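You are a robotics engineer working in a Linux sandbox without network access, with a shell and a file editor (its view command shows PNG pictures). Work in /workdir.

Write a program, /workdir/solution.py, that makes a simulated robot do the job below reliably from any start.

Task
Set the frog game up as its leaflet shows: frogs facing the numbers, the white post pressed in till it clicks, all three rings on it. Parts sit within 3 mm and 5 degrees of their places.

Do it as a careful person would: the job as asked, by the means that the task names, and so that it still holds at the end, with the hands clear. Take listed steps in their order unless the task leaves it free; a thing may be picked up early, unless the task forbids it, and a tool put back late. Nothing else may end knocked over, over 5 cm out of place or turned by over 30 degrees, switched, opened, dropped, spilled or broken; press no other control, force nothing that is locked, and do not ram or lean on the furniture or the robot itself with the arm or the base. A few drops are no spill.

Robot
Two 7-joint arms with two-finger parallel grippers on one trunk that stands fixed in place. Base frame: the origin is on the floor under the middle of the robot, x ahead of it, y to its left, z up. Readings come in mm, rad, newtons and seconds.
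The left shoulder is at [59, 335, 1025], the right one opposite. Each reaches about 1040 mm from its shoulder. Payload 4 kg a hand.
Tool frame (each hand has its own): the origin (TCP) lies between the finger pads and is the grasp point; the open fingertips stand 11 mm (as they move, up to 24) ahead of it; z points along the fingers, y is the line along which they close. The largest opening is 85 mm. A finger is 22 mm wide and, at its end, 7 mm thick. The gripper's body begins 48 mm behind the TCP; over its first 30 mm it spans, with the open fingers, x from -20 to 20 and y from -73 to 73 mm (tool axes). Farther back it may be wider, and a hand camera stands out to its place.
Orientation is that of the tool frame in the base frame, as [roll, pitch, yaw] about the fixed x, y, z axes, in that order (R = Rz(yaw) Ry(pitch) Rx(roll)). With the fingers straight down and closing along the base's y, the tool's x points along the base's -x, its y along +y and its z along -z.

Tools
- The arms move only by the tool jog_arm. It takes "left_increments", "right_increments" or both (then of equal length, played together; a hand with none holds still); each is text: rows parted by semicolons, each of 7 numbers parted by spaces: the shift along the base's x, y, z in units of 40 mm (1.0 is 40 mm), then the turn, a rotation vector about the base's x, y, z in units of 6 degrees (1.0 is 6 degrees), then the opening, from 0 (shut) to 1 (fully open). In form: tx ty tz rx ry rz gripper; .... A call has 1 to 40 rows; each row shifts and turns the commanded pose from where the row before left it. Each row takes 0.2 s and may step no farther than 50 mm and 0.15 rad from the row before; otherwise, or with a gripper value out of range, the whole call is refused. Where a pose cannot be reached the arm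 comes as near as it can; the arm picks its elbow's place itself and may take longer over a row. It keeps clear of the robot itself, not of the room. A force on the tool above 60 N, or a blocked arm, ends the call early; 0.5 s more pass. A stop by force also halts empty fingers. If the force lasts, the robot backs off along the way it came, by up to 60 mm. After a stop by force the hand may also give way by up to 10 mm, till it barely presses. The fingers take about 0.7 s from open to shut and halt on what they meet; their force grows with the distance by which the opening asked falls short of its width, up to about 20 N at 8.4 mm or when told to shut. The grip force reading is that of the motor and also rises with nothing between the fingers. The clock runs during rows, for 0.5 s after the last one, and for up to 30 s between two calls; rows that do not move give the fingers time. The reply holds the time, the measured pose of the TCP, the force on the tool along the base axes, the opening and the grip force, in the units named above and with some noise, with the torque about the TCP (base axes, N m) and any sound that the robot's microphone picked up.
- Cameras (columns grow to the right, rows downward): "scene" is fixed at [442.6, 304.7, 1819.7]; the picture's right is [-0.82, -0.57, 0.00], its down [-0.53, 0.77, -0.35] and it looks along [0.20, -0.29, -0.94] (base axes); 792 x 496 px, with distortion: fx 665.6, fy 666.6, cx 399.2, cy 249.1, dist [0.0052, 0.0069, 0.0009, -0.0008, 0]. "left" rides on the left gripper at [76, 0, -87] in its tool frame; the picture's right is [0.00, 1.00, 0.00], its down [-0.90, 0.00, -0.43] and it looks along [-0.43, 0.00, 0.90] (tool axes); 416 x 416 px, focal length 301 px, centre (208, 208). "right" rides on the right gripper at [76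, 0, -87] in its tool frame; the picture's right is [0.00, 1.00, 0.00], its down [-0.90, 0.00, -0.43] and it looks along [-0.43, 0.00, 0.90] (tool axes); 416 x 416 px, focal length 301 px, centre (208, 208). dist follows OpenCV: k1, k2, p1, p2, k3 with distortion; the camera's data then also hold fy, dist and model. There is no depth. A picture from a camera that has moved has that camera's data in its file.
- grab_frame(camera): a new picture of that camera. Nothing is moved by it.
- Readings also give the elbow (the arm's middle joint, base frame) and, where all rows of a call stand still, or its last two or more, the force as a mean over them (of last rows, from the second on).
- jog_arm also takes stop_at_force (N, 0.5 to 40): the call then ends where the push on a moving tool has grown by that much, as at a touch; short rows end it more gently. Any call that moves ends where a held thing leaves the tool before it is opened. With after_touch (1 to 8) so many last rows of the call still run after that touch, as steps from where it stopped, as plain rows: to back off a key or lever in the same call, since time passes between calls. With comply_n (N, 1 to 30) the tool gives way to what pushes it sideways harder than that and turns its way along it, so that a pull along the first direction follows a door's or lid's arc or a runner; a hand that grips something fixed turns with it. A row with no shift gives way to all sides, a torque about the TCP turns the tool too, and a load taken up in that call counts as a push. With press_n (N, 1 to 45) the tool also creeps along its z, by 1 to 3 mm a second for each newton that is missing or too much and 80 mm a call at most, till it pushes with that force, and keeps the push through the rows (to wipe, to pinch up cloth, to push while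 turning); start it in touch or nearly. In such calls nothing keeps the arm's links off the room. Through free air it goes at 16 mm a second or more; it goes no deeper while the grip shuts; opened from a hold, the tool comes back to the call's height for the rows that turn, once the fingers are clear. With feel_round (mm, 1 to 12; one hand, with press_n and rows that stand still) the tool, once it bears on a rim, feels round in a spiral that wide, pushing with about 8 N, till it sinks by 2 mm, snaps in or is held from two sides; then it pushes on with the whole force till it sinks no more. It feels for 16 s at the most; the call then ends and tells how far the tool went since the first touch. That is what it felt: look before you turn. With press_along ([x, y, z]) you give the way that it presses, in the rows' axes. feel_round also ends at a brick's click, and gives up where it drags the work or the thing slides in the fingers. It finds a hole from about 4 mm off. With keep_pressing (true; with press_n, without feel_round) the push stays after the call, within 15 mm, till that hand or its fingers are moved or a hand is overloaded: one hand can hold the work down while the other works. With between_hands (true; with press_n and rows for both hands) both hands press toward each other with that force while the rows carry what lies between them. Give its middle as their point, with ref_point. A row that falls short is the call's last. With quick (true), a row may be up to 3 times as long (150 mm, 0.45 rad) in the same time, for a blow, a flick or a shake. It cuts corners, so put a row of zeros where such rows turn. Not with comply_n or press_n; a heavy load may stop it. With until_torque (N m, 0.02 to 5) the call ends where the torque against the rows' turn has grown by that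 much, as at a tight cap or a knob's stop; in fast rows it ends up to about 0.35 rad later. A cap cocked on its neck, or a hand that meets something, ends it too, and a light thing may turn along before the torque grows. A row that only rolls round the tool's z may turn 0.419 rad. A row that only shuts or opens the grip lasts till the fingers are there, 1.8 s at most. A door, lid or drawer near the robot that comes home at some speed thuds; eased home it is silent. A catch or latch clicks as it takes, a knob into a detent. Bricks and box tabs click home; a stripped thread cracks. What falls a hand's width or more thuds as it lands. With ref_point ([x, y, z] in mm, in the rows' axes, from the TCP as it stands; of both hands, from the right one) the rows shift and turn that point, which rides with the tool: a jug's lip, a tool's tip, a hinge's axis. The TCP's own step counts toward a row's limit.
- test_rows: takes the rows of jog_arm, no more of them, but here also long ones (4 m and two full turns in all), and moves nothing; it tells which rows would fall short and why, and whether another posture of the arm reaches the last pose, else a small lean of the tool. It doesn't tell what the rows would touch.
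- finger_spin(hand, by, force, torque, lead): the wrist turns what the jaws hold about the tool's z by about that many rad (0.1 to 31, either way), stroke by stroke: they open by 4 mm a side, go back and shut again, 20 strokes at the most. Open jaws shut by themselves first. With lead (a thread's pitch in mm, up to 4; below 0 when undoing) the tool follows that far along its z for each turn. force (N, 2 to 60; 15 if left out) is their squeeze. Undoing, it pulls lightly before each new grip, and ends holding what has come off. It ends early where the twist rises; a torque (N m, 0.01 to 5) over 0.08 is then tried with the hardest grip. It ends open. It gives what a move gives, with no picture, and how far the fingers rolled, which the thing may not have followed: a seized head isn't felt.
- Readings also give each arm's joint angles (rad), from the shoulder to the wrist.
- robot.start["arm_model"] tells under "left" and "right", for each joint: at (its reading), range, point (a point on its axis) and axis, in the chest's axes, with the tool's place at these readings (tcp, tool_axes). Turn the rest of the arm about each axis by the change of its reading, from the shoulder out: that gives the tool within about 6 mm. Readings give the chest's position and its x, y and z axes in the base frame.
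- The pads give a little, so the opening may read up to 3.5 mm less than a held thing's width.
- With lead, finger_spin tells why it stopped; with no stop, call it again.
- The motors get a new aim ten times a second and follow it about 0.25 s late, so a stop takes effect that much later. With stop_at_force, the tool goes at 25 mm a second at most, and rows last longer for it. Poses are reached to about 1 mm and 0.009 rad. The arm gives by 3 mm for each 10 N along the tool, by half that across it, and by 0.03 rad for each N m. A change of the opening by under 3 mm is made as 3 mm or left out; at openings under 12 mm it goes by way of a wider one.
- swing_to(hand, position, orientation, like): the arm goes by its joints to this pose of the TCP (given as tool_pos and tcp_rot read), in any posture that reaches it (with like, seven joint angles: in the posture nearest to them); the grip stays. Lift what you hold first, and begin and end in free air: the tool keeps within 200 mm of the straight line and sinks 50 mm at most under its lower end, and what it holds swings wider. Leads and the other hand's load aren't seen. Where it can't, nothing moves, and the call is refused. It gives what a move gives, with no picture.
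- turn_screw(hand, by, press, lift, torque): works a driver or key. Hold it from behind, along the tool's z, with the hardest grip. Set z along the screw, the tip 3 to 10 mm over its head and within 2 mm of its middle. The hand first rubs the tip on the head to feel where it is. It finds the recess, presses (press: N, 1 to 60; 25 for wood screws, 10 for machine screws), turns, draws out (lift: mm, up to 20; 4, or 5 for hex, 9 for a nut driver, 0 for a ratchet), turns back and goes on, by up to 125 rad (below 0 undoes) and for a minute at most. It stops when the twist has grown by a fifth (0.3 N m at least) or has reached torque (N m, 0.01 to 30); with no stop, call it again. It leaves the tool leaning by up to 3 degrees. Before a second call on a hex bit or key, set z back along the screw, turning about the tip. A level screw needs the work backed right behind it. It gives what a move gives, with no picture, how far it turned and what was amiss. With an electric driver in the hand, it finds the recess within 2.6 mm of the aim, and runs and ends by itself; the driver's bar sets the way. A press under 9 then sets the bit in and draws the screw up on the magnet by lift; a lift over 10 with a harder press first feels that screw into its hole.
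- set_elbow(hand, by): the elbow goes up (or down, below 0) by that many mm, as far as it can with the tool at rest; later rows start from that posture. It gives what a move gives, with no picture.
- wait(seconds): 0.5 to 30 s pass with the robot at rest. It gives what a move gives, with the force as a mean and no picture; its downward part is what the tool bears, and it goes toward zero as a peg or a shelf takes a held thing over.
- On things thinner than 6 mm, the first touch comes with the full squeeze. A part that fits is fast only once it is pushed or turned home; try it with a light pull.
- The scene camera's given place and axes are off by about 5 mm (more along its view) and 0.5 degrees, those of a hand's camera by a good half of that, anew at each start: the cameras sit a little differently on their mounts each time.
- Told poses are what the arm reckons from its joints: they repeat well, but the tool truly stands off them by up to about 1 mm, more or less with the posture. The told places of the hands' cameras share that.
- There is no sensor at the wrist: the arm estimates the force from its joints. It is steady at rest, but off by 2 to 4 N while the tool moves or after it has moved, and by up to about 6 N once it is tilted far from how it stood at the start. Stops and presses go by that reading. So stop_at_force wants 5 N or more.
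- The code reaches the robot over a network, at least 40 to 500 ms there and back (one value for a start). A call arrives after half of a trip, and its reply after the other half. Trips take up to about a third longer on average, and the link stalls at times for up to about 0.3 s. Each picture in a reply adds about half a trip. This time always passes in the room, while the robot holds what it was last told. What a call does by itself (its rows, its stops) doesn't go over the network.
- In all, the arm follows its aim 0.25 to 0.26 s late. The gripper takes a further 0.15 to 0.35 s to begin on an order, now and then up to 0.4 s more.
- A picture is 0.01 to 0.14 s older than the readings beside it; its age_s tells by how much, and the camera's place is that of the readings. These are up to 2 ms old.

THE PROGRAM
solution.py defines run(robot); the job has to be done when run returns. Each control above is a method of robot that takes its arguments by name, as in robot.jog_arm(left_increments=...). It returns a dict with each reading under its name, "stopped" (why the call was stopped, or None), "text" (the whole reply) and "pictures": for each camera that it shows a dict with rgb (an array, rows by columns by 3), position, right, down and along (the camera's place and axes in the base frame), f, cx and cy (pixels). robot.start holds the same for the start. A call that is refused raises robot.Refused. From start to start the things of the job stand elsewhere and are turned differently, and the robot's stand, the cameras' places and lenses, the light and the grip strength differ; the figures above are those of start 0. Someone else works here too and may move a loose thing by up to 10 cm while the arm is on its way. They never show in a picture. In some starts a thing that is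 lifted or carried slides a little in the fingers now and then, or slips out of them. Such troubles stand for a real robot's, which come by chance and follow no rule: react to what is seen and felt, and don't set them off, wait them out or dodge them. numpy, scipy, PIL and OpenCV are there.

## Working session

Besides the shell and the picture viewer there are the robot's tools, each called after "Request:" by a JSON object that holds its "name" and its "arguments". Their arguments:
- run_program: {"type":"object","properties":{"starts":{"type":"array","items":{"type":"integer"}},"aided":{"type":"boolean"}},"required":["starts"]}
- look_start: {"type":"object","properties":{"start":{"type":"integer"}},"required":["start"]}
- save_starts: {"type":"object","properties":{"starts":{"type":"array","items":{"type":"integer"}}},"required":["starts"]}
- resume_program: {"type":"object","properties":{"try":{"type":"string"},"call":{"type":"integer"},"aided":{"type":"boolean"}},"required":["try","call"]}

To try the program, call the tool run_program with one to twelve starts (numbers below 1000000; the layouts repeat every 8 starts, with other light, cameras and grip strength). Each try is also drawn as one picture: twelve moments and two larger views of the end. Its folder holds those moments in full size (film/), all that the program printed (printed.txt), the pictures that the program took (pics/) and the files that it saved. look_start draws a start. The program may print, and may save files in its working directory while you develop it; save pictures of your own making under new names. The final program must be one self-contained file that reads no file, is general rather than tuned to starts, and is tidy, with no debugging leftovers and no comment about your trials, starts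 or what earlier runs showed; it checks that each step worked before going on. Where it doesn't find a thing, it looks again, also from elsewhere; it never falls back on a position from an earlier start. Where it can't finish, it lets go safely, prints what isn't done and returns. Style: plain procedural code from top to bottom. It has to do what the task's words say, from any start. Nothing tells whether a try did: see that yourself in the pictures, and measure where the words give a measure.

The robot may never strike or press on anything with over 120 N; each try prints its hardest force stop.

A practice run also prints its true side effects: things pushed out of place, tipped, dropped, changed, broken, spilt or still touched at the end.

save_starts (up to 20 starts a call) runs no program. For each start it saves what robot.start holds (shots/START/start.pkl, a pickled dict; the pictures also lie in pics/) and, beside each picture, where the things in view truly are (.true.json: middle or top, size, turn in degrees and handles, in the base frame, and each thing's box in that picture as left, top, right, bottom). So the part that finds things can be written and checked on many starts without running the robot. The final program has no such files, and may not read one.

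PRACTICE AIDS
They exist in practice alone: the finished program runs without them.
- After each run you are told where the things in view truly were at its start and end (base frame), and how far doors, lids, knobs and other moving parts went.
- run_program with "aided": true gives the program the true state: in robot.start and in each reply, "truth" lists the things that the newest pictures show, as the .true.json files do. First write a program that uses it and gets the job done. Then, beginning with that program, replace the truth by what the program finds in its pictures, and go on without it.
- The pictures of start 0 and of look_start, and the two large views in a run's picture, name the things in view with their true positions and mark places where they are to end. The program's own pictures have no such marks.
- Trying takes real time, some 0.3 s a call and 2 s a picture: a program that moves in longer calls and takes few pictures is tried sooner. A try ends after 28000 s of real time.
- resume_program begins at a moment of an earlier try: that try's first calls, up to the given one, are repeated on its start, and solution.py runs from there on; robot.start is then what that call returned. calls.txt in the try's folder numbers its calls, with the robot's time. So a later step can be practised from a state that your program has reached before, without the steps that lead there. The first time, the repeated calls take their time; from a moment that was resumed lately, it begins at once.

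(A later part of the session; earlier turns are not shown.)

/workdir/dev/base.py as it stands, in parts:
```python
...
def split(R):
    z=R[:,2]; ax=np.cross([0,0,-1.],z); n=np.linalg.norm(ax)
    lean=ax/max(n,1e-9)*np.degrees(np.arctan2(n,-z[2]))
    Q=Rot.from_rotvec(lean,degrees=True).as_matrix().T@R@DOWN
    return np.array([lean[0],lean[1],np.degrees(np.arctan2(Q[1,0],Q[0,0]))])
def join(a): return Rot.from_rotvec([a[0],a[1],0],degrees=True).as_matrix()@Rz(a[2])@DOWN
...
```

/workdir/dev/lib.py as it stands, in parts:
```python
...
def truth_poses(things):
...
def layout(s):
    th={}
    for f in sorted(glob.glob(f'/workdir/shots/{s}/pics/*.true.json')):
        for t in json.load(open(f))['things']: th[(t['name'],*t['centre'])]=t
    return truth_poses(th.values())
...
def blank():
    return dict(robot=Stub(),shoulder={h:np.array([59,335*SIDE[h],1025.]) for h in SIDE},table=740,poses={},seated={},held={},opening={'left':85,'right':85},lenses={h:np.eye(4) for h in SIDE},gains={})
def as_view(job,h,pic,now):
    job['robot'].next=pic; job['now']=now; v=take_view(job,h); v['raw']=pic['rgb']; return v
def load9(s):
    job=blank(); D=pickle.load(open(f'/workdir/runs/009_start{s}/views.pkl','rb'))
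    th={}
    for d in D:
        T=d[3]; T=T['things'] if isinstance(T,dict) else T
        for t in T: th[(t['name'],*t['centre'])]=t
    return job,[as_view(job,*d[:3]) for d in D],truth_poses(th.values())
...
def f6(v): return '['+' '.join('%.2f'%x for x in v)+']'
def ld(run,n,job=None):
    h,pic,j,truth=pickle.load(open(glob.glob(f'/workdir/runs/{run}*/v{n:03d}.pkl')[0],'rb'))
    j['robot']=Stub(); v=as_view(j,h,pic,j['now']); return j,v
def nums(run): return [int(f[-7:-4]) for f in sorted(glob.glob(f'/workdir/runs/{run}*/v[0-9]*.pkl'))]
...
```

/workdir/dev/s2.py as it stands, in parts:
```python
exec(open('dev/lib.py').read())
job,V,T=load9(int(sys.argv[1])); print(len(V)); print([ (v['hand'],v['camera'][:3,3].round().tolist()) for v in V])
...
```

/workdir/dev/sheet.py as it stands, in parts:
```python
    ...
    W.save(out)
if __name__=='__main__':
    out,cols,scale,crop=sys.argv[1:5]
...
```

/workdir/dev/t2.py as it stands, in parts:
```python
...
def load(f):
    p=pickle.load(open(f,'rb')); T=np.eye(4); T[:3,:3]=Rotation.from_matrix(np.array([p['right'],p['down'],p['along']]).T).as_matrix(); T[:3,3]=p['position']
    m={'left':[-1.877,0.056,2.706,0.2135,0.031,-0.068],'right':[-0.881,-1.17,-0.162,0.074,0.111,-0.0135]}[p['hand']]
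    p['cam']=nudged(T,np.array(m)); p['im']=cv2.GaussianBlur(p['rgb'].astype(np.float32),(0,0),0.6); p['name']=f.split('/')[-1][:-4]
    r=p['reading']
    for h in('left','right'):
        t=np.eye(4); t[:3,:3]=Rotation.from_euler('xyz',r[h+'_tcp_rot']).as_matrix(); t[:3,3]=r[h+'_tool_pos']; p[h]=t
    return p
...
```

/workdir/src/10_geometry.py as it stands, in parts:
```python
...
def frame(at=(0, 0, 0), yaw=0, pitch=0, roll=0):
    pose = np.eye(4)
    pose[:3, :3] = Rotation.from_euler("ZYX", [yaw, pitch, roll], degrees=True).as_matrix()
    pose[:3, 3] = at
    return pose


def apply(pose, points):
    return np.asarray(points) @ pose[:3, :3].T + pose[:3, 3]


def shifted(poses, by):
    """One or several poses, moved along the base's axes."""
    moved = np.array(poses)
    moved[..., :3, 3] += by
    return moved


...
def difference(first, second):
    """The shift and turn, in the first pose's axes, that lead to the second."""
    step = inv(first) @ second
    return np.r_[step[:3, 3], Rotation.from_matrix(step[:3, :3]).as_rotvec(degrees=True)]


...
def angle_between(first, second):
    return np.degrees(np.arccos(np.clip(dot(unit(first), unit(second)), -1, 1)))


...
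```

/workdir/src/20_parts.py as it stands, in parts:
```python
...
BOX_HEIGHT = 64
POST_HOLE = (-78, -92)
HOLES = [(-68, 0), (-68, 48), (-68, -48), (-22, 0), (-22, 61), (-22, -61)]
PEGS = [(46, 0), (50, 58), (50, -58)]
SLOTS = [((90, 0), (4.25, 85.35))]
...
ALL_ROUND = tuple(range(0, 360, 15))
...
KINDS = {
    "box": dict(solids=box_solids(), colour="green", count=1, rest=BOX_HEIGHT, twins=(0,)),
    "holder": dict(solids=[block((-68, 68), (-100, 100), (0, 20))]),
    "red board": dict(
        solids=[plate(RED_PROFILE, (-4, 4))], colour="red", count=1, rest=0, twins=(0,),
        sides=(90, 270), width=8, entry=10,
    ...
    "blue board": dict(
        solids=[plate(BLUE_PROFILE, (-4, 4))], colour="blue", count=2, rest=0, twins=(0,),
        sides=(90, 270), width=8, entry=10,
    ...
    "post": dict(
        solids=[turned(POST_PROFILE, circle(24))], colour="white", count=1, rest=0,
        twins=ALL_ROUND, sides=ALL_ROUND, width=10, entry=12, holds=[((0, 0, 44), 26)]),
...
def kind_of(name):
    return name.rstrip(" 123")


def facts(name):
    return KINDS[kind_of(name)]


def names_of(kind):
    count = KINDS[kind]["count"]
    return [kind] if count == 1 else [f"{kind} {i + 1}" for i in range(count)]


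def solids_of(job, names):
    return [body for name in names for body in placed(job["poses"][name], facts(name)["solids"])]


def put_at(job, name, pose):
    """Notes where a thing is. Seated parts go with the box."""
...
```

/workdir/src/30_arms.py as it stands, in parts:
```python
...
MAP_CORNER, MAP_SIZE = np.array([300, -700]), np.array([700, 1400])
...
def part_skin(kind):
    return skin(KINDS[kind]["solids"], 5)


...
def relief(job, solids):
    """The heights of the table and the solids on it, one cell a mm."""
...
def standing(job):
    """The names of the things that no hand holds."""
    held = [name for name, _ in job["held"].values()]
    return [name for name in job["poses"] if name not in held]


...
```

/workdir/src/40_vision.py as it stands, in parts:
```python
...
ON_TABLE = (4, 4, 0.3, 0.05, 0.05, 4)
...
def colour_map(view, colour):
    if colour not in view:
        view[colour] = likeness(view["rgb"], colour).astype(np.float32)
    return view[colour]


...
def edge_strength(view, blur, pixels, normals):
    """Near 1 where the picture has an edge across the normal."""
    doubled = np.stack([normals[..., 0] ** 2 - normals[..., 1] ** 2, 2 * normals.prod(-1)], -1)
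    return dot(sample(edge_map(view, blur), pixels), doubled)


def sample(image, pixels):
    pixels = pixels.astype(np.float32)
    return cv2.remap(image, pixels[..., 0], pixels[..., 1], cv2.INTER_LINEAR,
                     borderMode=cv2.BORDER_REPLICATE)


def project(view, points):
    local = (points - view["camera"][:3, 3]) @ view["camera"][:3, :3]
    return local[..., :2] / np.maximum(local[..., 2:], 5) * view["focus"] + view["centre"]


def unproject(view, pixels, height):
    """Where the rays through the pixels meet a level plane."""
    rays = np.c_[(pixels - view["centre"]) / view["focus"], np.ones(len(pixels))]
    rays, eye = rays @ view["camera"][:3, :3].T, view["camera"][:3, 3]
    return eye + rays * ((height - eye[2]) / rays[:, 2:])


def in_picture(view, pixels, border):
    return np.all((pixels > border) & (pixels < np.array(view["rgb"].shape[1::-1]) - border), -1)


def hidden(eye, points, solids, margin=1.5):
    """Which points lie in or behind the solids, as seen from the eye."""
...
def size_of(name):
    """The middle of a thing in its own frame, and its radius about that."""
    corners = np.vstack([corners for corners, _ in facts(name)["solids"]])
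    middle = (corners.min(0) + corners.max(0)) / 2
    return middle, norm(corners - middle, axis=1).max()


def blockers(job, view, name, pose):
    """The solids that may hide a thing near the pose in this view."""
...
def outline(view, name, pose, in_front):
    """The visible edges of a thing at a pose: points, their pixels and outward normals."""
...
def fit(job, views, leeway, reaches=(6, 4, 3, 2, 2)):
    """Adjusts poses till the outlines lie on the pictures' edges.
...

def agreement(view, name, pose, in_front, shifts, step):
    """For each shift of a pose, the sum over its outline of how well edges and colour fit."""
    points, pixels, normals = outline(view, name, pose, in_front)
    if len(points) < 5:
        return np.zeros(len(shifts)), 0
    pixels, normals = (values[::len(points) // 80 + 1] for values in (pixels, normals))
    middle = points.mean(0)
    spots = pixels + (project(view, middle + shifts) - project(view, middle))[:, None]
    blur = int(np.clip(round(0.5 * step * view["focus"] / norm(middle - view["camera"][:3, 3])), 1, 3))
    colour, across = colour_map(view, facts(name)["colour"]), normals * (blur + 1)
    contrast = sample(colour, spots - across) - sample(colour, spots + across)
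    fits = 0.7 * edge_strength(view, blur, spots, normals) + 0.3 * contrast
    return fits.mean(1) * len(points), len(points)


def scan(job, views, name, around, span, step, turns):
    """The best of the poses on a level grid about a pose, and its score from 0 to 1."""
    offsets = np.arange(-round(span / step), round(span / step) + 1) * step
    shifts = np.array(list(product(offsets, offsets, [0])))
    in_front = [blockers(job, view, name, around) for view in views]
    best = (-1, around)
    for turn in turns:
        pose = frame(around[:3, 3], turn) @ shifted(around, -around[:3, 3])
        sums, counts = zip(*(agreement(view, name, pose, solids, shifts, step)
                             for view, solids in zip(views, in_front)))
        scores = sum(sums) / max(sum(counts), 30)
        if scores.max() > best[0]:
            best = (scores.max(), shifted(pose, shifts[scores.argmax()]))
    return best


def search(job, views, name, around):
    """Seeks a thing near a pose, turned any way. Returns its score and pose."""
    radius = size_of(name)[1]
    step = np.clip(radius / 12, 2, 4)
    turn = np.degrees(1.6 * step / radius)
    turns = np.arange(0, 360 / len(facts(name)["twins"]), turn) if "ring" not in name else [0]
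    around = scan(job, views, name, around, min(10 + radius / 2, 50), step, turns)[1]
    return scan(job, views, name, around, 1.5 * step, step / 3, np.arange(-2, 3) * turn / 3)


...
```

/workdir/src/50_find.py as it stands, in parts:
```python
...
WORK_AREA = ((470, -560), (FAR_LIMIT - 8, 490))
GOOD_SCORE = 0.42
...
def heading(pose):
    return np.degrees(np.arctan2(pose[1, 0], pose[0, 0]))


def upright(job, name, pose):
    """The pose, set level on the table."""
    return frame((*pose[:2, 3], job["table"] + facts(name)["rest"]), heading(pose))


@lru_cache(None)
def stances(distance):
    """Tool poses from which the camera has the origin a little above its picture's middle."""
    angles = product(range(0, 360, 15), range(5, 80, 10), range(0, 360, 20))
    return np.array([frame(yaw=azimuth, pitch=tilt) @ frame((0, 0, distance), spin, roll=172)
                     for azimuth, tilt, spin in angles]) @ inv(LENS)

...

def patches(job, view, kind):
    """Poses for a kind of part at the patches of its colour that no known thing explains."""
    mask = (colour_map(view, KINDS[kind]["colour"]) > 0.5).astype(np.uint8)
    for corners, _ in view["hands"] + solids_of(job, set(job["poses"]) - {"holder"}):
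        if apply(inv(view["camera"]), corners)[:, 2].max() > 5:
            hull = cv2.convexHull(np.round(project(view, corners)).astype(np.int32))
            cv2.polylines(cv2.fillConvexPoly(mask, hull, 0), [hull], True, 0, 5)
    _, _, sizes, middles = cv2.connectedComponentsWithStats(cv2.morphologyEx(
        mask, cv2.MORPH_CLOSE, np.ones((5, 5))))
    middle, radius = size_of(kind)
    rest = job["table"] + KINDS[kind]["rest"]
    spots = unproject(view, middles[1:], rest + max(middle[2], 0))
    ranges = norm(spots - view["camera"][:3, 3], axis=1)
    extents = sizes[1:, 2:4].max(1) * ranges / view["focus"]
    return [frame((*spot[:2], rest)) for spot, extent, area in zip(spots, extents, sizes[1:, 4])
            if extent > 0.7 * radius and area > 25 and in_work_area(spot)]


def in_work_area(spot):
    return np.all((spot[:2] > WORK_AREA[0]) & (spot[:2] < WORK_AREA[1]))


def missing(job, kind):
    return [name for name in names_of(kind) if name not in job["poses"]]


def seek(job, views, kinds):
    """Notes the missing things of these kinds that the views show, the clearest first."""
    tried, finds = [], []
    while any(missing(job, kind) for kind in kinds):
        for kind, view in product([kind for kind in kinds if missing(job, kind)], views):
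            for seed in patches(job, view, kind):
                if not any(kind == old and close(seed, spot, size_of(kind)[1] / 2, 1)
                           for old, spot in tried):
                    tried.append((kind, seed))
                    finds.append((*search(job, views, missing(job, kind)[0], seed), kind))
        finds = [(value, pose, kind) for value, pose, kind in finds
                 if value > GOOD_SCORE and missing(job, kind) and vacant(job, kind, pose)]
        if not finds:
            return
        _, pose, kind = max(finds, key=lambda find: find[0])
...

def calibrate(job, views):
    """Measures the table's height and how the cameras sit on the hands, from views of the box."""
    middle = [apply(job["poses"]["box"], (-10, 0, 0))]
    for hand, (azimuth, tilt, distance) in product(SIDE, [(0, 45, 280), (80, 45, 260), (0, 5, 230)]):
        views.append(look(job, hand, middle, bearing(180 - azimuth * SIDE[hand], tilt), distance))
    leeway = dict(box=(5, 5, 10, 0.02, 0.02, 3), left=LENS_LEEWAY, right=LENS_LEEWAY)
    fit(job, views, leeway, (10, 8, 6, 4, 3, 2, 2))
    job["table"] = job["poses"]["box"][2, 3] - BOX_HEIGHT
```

View /workdir/v/a.png

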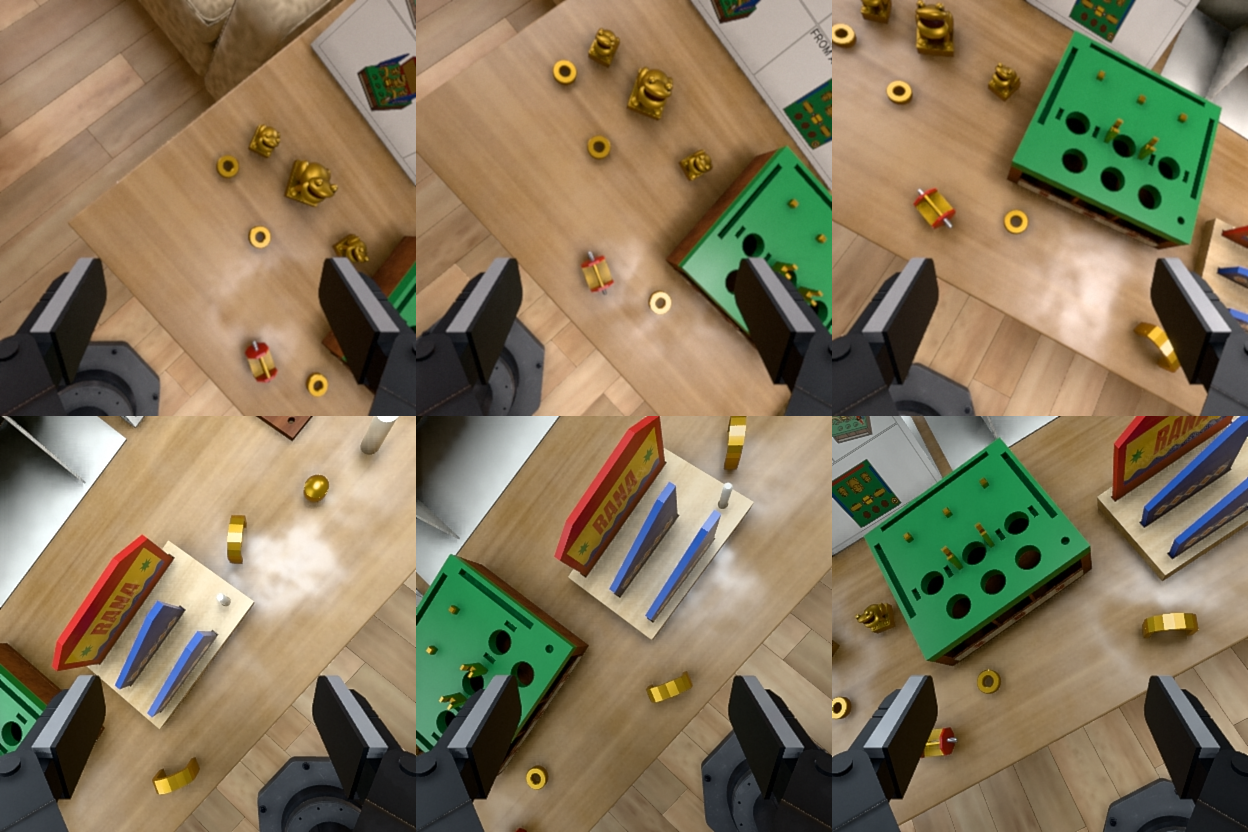

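```bash
cd /workdir; python - <<'E'
import re
p='src/40_vision.py'; s=open(p).read()
i=s.index('def agreement(')
s=s[:i]+'''def agreement(view, name, pose, in_front, shifts, step):
    """For each shift of a pose, the sum over its outline of how well edges and colour fit."""
    points, _, normals = outline(view, name, pose, in_front)
    if len(points) < 5:
        return np.zeros(len(shifts)), 0
    few = slice(None, None, len(points) // 80 + 1)
    spots, normals = project(view, points[few] + shifts[:, None]), normals[few]
    distance = norm(points.mean(0) - view["camera"][:3, 3])
    blur = int(np.clip(round(0.5 * step * view["focus"] / distance), 1, 3))
    colour, across = colour_map(view, facts(name)["colour"]), normals * (blur + 1)
    contrast = sample(colour, spots - across) - sample(colour, spots + across)
    fits = 0.7 * edge_strength(view, blur, spots, normals) + 0.3 * contrast
    return fits.mean(1) * len(points), len(points)


def scan(job, views, name, around, span, step, turns, plane=None):
    """The best pose on a grid about a pose, and its score from 0 to 1.

    The grid and the turns lie in the x-y plane of the frame `plane`, or else are level.
    """
    plane = frame(around[:3, 3]) if plane is None else plane
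    offsets = np.arange(-round(span / step), round(span / step) + 1) * step
    shifts = np.array(list(product(offsets, offsets, [0]))) @ plane[:3, :3].T
    in_front = [blockers(job, view, name, around) for view in views]
    best = (-1, around)
    for turn in turns:
        pose = plane @ frame(yaw=turn) @ inv(plane) @ around
        sums, counts = zip(*(agreement(view, name, pose, solids, shifts, step)
                             for view, solids in zip(views, in_front)))
        scores = sum(sums) / max(sum(counts), 30)
        if scores.max() > best[0]:
            best = (scores.max(), shifted(pose, shifts[scores.argmax()]))
    return best


def score(job, views, name):
    return scan(job, views, name, job["poses"][name], 0, 1, [0])[0]


def share_seen(job, view, name, pose):
    """How much of a thing at a pose the view shows, from 0 to 1."""
    points = apply(pose, part_skin(kind_of(name)))
    points = points[points[:, 2] >= np.median(points[:, 2]) - 1]
    points = points[::len(points) // 60 + 1]
    covered = hidden(view["camera"][:3, 3], points, blockers(job, view, name, pose), 0)
    return np.mean(in_picture(view, project(view, points), 5) & ~covered)


def showing(job, views, name, pose):
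    """The views that show a good share of a thing at a pose, the best first."""
    shares = [share_seen(job, view, name, pose) for view in views]
    return [views[i] for i in np.argsort(shares, kind="stable")[::-1] if shares[i] > 0.35]


def search(job, views, name, around):
    """Seeks a thing near a pose, turned any way. Returns its score and pose."""
    views = showing(job, views, name, around)[:4]
    if not views:
        return 0, around
    radius = size_of(name)[1]
    step = np.clip(radius / 12, 2, 4)
    turn = np.degrees(2 * step / radius)
    turns = [0] if facts(name)["twins"] == ALL_ROUND else np.arange(0, 360 / len(facts(name)["twins"]), turn)
    around = scan(job, views[:2], name, around, min(8 + radius / 2, 50), step, turns)[1]
    return scan(job, views, name, around, 1.5 * step, step / 2, np.arange(-2, 3) * turn / 3)


'''
open(p,'w').write(s)

p='src/50_find.py'; s=open(p).read()
i=s.index('def upright('); j=s.index('@lru_cache(None)\ndef stances')
s=s[:i]+'''def upright(job, name, pose):
    """The pose, set level on what lies under it: the table, the box or the holder."""
    ground = job["table"]
    for under in {"box", "holder"} & set(job["poses"]) - {name}:
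        corners = facts(under)["solids"][0][0]
        if np.all(abs(apply(inv(job["poses"][under]), pose[:3, 3])[:2]) < corners.max(0)[:2]):
            ground += np.ptp(corners[:, 2]) - (facts(name).get("sunk", 0) if under == "holder" else 0)
    return frame((*pose[:2, 3], ground + facts(name)["rest"]), heading(pose))


'''+s[j:]
i=s.index('def patches('); j=s.index('def calibrate(')
s=s[:i]+'''def patches(job, view, kind):
    """Spots for a kind of part at the patches of its colour that no known thing explains."""
    mask = (colour_map(view, KINDS[kind]["colour"]) > 0.5).astype(np.uint8)
    for corners, _ in view["hands"] + solids_of(job, set(job["poses"]) - {"holder"}):
        if apply(inv(view["camera"]), corners)[:, 2].max() > 5:
            hull = cv2.convexHull(np.round(project(view, corners)).astype(np.int32))
            cv2.polylines(cv2.fillConvexPoly(mask, hull, 0), [hull], True, 0, 5)
    _, _, sizes, middles = cv2.connectedComponentsWithStats(cv2.morphologyEx(
        mask, cv2.MORPH_CLOSE, np.ones((5, 5))))
    middle, radius = size_of(kind)
    spots = unproject(view, middles[1:], job["table"] + KINDS[kind]["rest"] + max(middle[2], 0))
    scales = norm(spots - view["camera"][:3, 3], axis=1) / view["focus"]
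    extents, areas = sizes[1:, 2:4].max(1) * scales, sizes[1:, 4] * scales ** 2
    return [(area, spot) for spot, extent, area in zip(spots, extents, areas)
            if extent > 0.7 * radius and area > 60 and in_work_area(spot)]


def in_work_area(spot):
    return np.all((spot[:2] > WORK_AREA[0]) & (spot[:2] < WORK_AREA[1]))


def missing(job, kind):
    return [name for name in names_of(kind) if name not in job["poses"]]


def seeds(job, views, kind):
    """Poses from which to seek a kind of part, no two of them close together."""
    spots = sorted((patch for view in views for patch in patches(job, view, kind)),
                   key=lambda patch: -patch[0])
    if kind == "post" and "holder" in job["poses"]:
        spots.insert(0, (0, apply(job["poses"]["holder"], POST_IN_HOLDER)))
    kept = []
    for _, spot in spots:
        if all(norm((spot - old)[:2]) > 8 + size_of(kind)[1] / 3 for old in kept):
            kept.append(spot)
    return [upright(job, kind, frame(spot)) for spot in kept]


def seek(job, views, kinds):
    """Notes the missing things of these kinds that the views show, the clearest first."""
    while True:
        finds = [(*search(job, views, missing(job, kind)[0], seed), kind)
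                 for kind in kinds if missing(job, kind) for seed in seeds(job, views, kind)]
        count = len(job["poses"])
        for value, pose, kind in sorted(finds, key=lambda find: -find[0]):
            if value > least_score(kind) and missing(job, kind) and vacant(job, kind, pose):
                name = missing(job, kind)[0]
                put_at(job, name, pose)
                fit(job, showing(job, views, name, pose), {name: ON_TABLE})
        if len(job["poses"]) == count:
            return


def least_score(name):
    return 0.25 if name == "post" else GOOD_SCORE


def vacant(job, kind, pose):
    """Whether a part could stand at the pose beside the known things."""
    heights = relief(job, solids_of(job, set(standing(job)) - {"holder"}))
    points = apply(pose, part_skin(kind))
    cells = np.clip(np.round(points[:, :2] - MAP_CORNER).astype(int), 0, MAP_SIZE - 1)
    return np.mean(heights[cells[:, 0], cells[:, 1]] > points[:, 2].min() + 1) < 0.25


def face_print(job, views):
    """Turns the red board's pose so that its -x side is the one that bears the yellow print."""
    votes = 0
    for view, side in product(views, (1, -1)):
        pose = job["poses"]["red board"]
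        points = apply(pose, list(product([-4 * side], range(-60, 61, 10), range(45, 90, 10))))
        eye, pixels = view["camera"][:3, 3], project(view, points)
        seen = in_picture(view, pixels, 5) & ~hidden(eye, points, blockers(job, view, "red board", pose))
        if seen.any() and angle_between(eye - points.mean(0), -side * pose[:3, 0]) < 75:
            votes += side * np.sum(sample(colour_map(view, "brass"), pixels[None, seen]) - 0.15)
    if votes < 0:
        put_at(job, "red board", job["poses"]["red board"] @ frame(yaw=180))


def find_all(job, views):
    """Seeks all that is missing, the big and plain things first."""
    seek(job, views, ["box"])
    if missing(job, "red board"):
        seek(job, views, ["red board"])
        if not missing(job, "red board"):
            face_print(job, views)
    if "holder" not in job["poses"] and not missing(job, "red board"):
        job["poses"]["holder"] = job["poses"]["red board"] @ frame((-52, 0, 0))
        put_at(job, "red board", upright(job, "red board", job["poses"]["red board"]))
        fit(job, views, {"red board": ON_TABLE})
        job["poses"]["holder"] = job["poses"]["red board"] @ frame((-52, 0, -5))
    for kinds in (["blue board"], ["post"], ["big frog", "small frog", "bridge", "spinner", "ring"]):
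        seek(job, views, kinds)


'''+s[j:]
open(p,'w').write(s)
p='src/20_parts.py'; s=open(p).read()
s=s.replace('''colour="red", count=1, rest=0, twins=(0,),''','''colour="red", count=1, rest=0, sunk=15, twins=(0,),''')
s=s.replace('''colour="blue", count=2, rest=0, twins=(0,),''','''colour="blue", count=2, rest=0, sunk=15, twins=(0,),''')
s=s.replace('''colour="white", count=1, rest=0,''','''colour="white", count=1, rest=0, sunk=13,''')
s=s.replace("POST_HOLE = (-78, -92)\n","POST_HOLE = (-78, -92)\nPOST_IN_HOLDER = (-40, -80, 0)\n")
open(p,'w').write(s)
E
cat > dev/f3.py <<'E'
exec(open('dev/lib.py').read())
cv2.setNumThreads(1)
def report(job,V,T):
    out=[]
    for n,P in T.items():
        if n=='holder': continue
        k=kind_of(n); c=[m for m in names_of(k) if m in job['poses']]
        if not c: out.append(n+' MISSING'); continue
        m=min(c,key=lambda m:norm((job['poses'][m]-P)[:3,3])); d=difference(P,job['poses'][m]); per=360/len(facts(n)['twins']); a=(d[5]+per/2)%per-per/2
        bad=norm(d[:3])>4.5 or (abs(a)>5 and per>20)
        out.append('%s %.2f'%(n[:2]+n[-2:].strip(),score(job,showing(job,V,m,job['poses'][m]),m))+(' BAD%s'%f6([*d[:3],a]) if bad else ''))
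    print(' | '.join(out))
if __name__=='__main__':
  for s in sys.argv[1:]:
    if s[0]=='r':
        run=s[1:]; job=blank(); V=[]; th={}
        for n in nums(run)[:6]:
            h,pic,j,truth=pickle.load(open(glob.glob(f'/workdir/runs/{run}*/v{n:03d}.pkl')[0],'rb')); V.append(as_view(job,h,pic,j['now']))
            for t in truth or []: th[(t['name'],*t['centre'])]=t
        T=truth_poses(th.values()) if th else layout(int(glob.glob(f'/workdir/runs/{run}*')[0].split('start')[-1])%8)
    else: job,V,T=load9(int(s)); V=V[:4]
    t0=time.time(); find_all(job,V); print(s,round(time.time()-t0),end='s '); report(job,V,T); sys.stdout.flush()
E
(python dev/f3.py r014 1 2 3 4 5 > v/o1.txt &  python dev/f3.py 0 6 7 9 10 12 14 > v/o2.txt; wait); cat v/o1.txt v/o2.txt
```

```text
r014 22s boox 0.73 | rerd 0.76 | bl1 0.52 BAD[-1.94 3.88 -0.06 -160.26] | br1 0.69 | bl2 0.59 BAD[-1.55 1.85 -0.01 -171.15] | br2 0.71 | biog 0.70 | sm1 0.67 | sm2 0.61 | sper 0.54 | ri1 0.69 | ri2 0.71 | ri3 0.73 | post 0.49
1 19s boox 0.57 | rerd 0.70 BAD[0.90 -4.76 -0.22 -0.32] | bl1 0.70 | br1 0.74 | bl2 0.83 BAD[1.21 -4.57 -0.04 -0.40] | br2 0.75 BAD[1.89 -5.05 0.01 0.51] | biog 0.75 BAD[2.76 3.99 0.22 -0.18] | sm1 0.71 BAD[3.89 3.78 0.16 0.02] | sm2 0.59 | sper 0.60 BAD[0.45 5.59 -0.21 0.07] | ri1 0.68 BAD[4.24 3.66 0.07 7.21] | ri2 0.75 BAD[-1.87 5.53 0.07 -6.33] | ri3 0.75 BAD[95.57 65.32 0.07 1.67] | post MISSING
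2 19s boox 0.63 | rerd 0.65 BAD[-4.89 -0.22 -0.21 0.25] | bl1 0.59 BAD[-3.87 -3.09 -0.01 -170.59] | br1 0.72 | bl2 0.79 | br2 0.76 | biog 0.74 | sm1 0.65 | sm2 0.64 | sper 0.60 | ri1 0.80 | ri2 0.77 | ri3 0.77 BAD[72.86 66.15 -0.05 -3.43] | post MISSING
3 19s boox 0.76 | rerd 0.74 BAD[-0.36 3.97 -0.10 -179.91] | bl1 0.66 BAD[0.21 2.96 -4.93 0.06] | br1 0.66 BAD[-1.98 4.40 -0.03 1.42] | bl2 0.70 BAD[-0.56 2.74 -4.95 -0.08] | br2 0.75 | biog 0.73 | sm1 0.72 | sm2 0.60 | sper 0.52 | ri1 0.75 | ri2 0.71 | ri3 0.72 | post 0.35 BAD[99.61 178.84 -7.01 -3.77]
4 21s boox 0.75 | rerd 0.54 | bl1 0.69 BAD[-4.00 2.71 -0.13 -0.82] | br1 0.76 | bl2 0.65 | br2 0.73 | biog 0.79 | sm1 0.70 | sm2 0.74 | sper 0.51 | ri1 0.79 | ri2 0.79 BAD[-13.49 72.45 -0.02 -5.71] | ri3 0.77 | post MISSING
5 19s boox 0.75 | rerd 0.68 | bl1 0.53 BAD[-1.70 -8.72 -0.09 -169.64] | br1 0.79 | bl2 0.84 | br2 0.69 | biog 0.78 | sm1 0.68 | sm2 0.72 | sper 0.52 | ri1 0.81 | ri2 0.81 BAD[-6.35 95.69 -0.02 -0.03] | ri3 0.78 | post MISSING
0 17s boox 0.75 | rerd 0.76 BAD[-1.38 -0.52 -0.03 -179.76] | bl1 0.81 BAD[-1.34 -0.69 -4.97 0.15] | br1 0.74 | bl2 0.73 BAD[-1.92 -0.59 -4.95 0.13] | br2 0.74 BAD[45.75 301.41 -0.00 -60.56] | biog 0.72 | sm1 0.69 | sm2 0.70 | sper 0.50 | ri1 0.71 | ri2 0.76 | ri3 0.75 | post 0.27 BAD[23.63 -54.98 -7.00 2.35]
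6 19s boox 0.72 | rerd 0.71 | bl1 0.59 | br1 0.70 | bl2 0.59 BAD[50.09 1.08 0.03 0.87] | br2 0.72 | biog 0.80 BAD[-1.17 6.58 0.21 -0.22] | sm1 0.74 BAD[1.94 5.24 0.01 0.72] | sm2 0.73 BAD[-0.10 4.93 0.02 -0.42] | sper 0.56 BAD[-0.72 5.29 -0.08 0.25] | ri1 0.78 BAD[1.58 6.14 0.05 5.38] | ri2 0.83 BAD[-152.67 -27.19 -0.02 -3.63] | ri3 0.83 BAD[-2.69 4.45 -0.02 3.37] | post MISSING
7 23s boox 0.70 | rerd 0.70 | bl1 0.65 BAD[2.50 -10.51 -0.01 -170.41] | br1 0.59 | bl2 0.83 | br2 0.74 | biog 0.71 | sm1 0.68 | sm2 0.69 | sper 0.52 | ri1 0.71 | ri2 0.71 BAD[42.08 137.53 -0.02 0.04] | ri3 0.70 | post 0.47 BAD[41.65 155.11 -0.01 -1.38]
9 22s boox 0.60 | rerd 0.73 | bl1 0.72 | br1 0.71 | bl2 0.83 | br2 0.71 | biog 0.81 BAD[-0.78 -4.92 -0.15 -0.07] | sm1 0.77 BAD[-1.71 -5.37 -0.11 0.24] | sm2 0.77 BAD[34.26 117.65 -0.11 19.24] | sper 0.56 BAD[1.34 -5.73 -0.21 0.23] | ri1 0.62 BAD[-2.82 -6.47 -0.12 -2.68] | ri2 0.65 BAD[3.70 -5.48 -0.09 2.94] | ri3 0.65 BAD[90.33 54.16 -0.09 -4.06] | post 0.26 BAD[102.90 166.51 -7.00 2.62]
10 23s boox 0.71 BAD[-0.21 -5.18 1.79 -0.19] | rerd 0.62 BAD[1.87 -7.14 0.22 -0.17] | bl1 0.64 BAD[0.91 -7.76 0.02 -170.18] | br1 0.74 BAD[-5.43 -5.42 0.02 0.61] | bl2 0.78 | br2 0.75 BAD[-4.59 -6.02 0.01 0.77] | biog 0.78 BAD[1.95 -4.74 -0.04 0.67] | sm1 0.70 BAD[1.94 -5.13 0.00 -1.32] | sm2 0.69 BAD[-0.50 -4.76 -0.01 1.07] | sper 0.59 BAD[1.64 -5.80 -0.21 -1.05] | ri1 0.76 BAD[2.21 -5.25 -0.10 7.22] | ri2 0.74 BAD[1.63 -5.78 -0.06 -3.09] | ri3 0.74 BAD[71.00 60.21 -0.06 6.91] | post 0.25 BAD[-204.63 201.15 -7.00 -6.41]
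12 18s boox 0.77 | rerd 0.67 | bl1 0.66 | br1 0.77 | bl2 0.63 | br2 0.71 BAD[-4.90 -1.33 -0.01 0.34] | biog 0.79 | sm1 0.64 | sm2 0.70 | sper 0.55 | ri1 0.77 | ri2 0.75 | ri3 0.77 | post MISSING
14 20s boox 0.73 | rerd 0.72 | bl1 0.21 BAD[0.41 0.18 -0.02 -163.43] | br1 0.72 | bl2 0.61 BAD[52.48 1.56 0.01 0.51] | br2 0.66 | biog 0.81 | sm1 0.77 | sm2 0.74 | sper 0.55 | ri1 0.75 | ri2 0.82 BAD[-152.08 -32.91 -0.02 6.09] | ri3 0.82 | post MISSING
```

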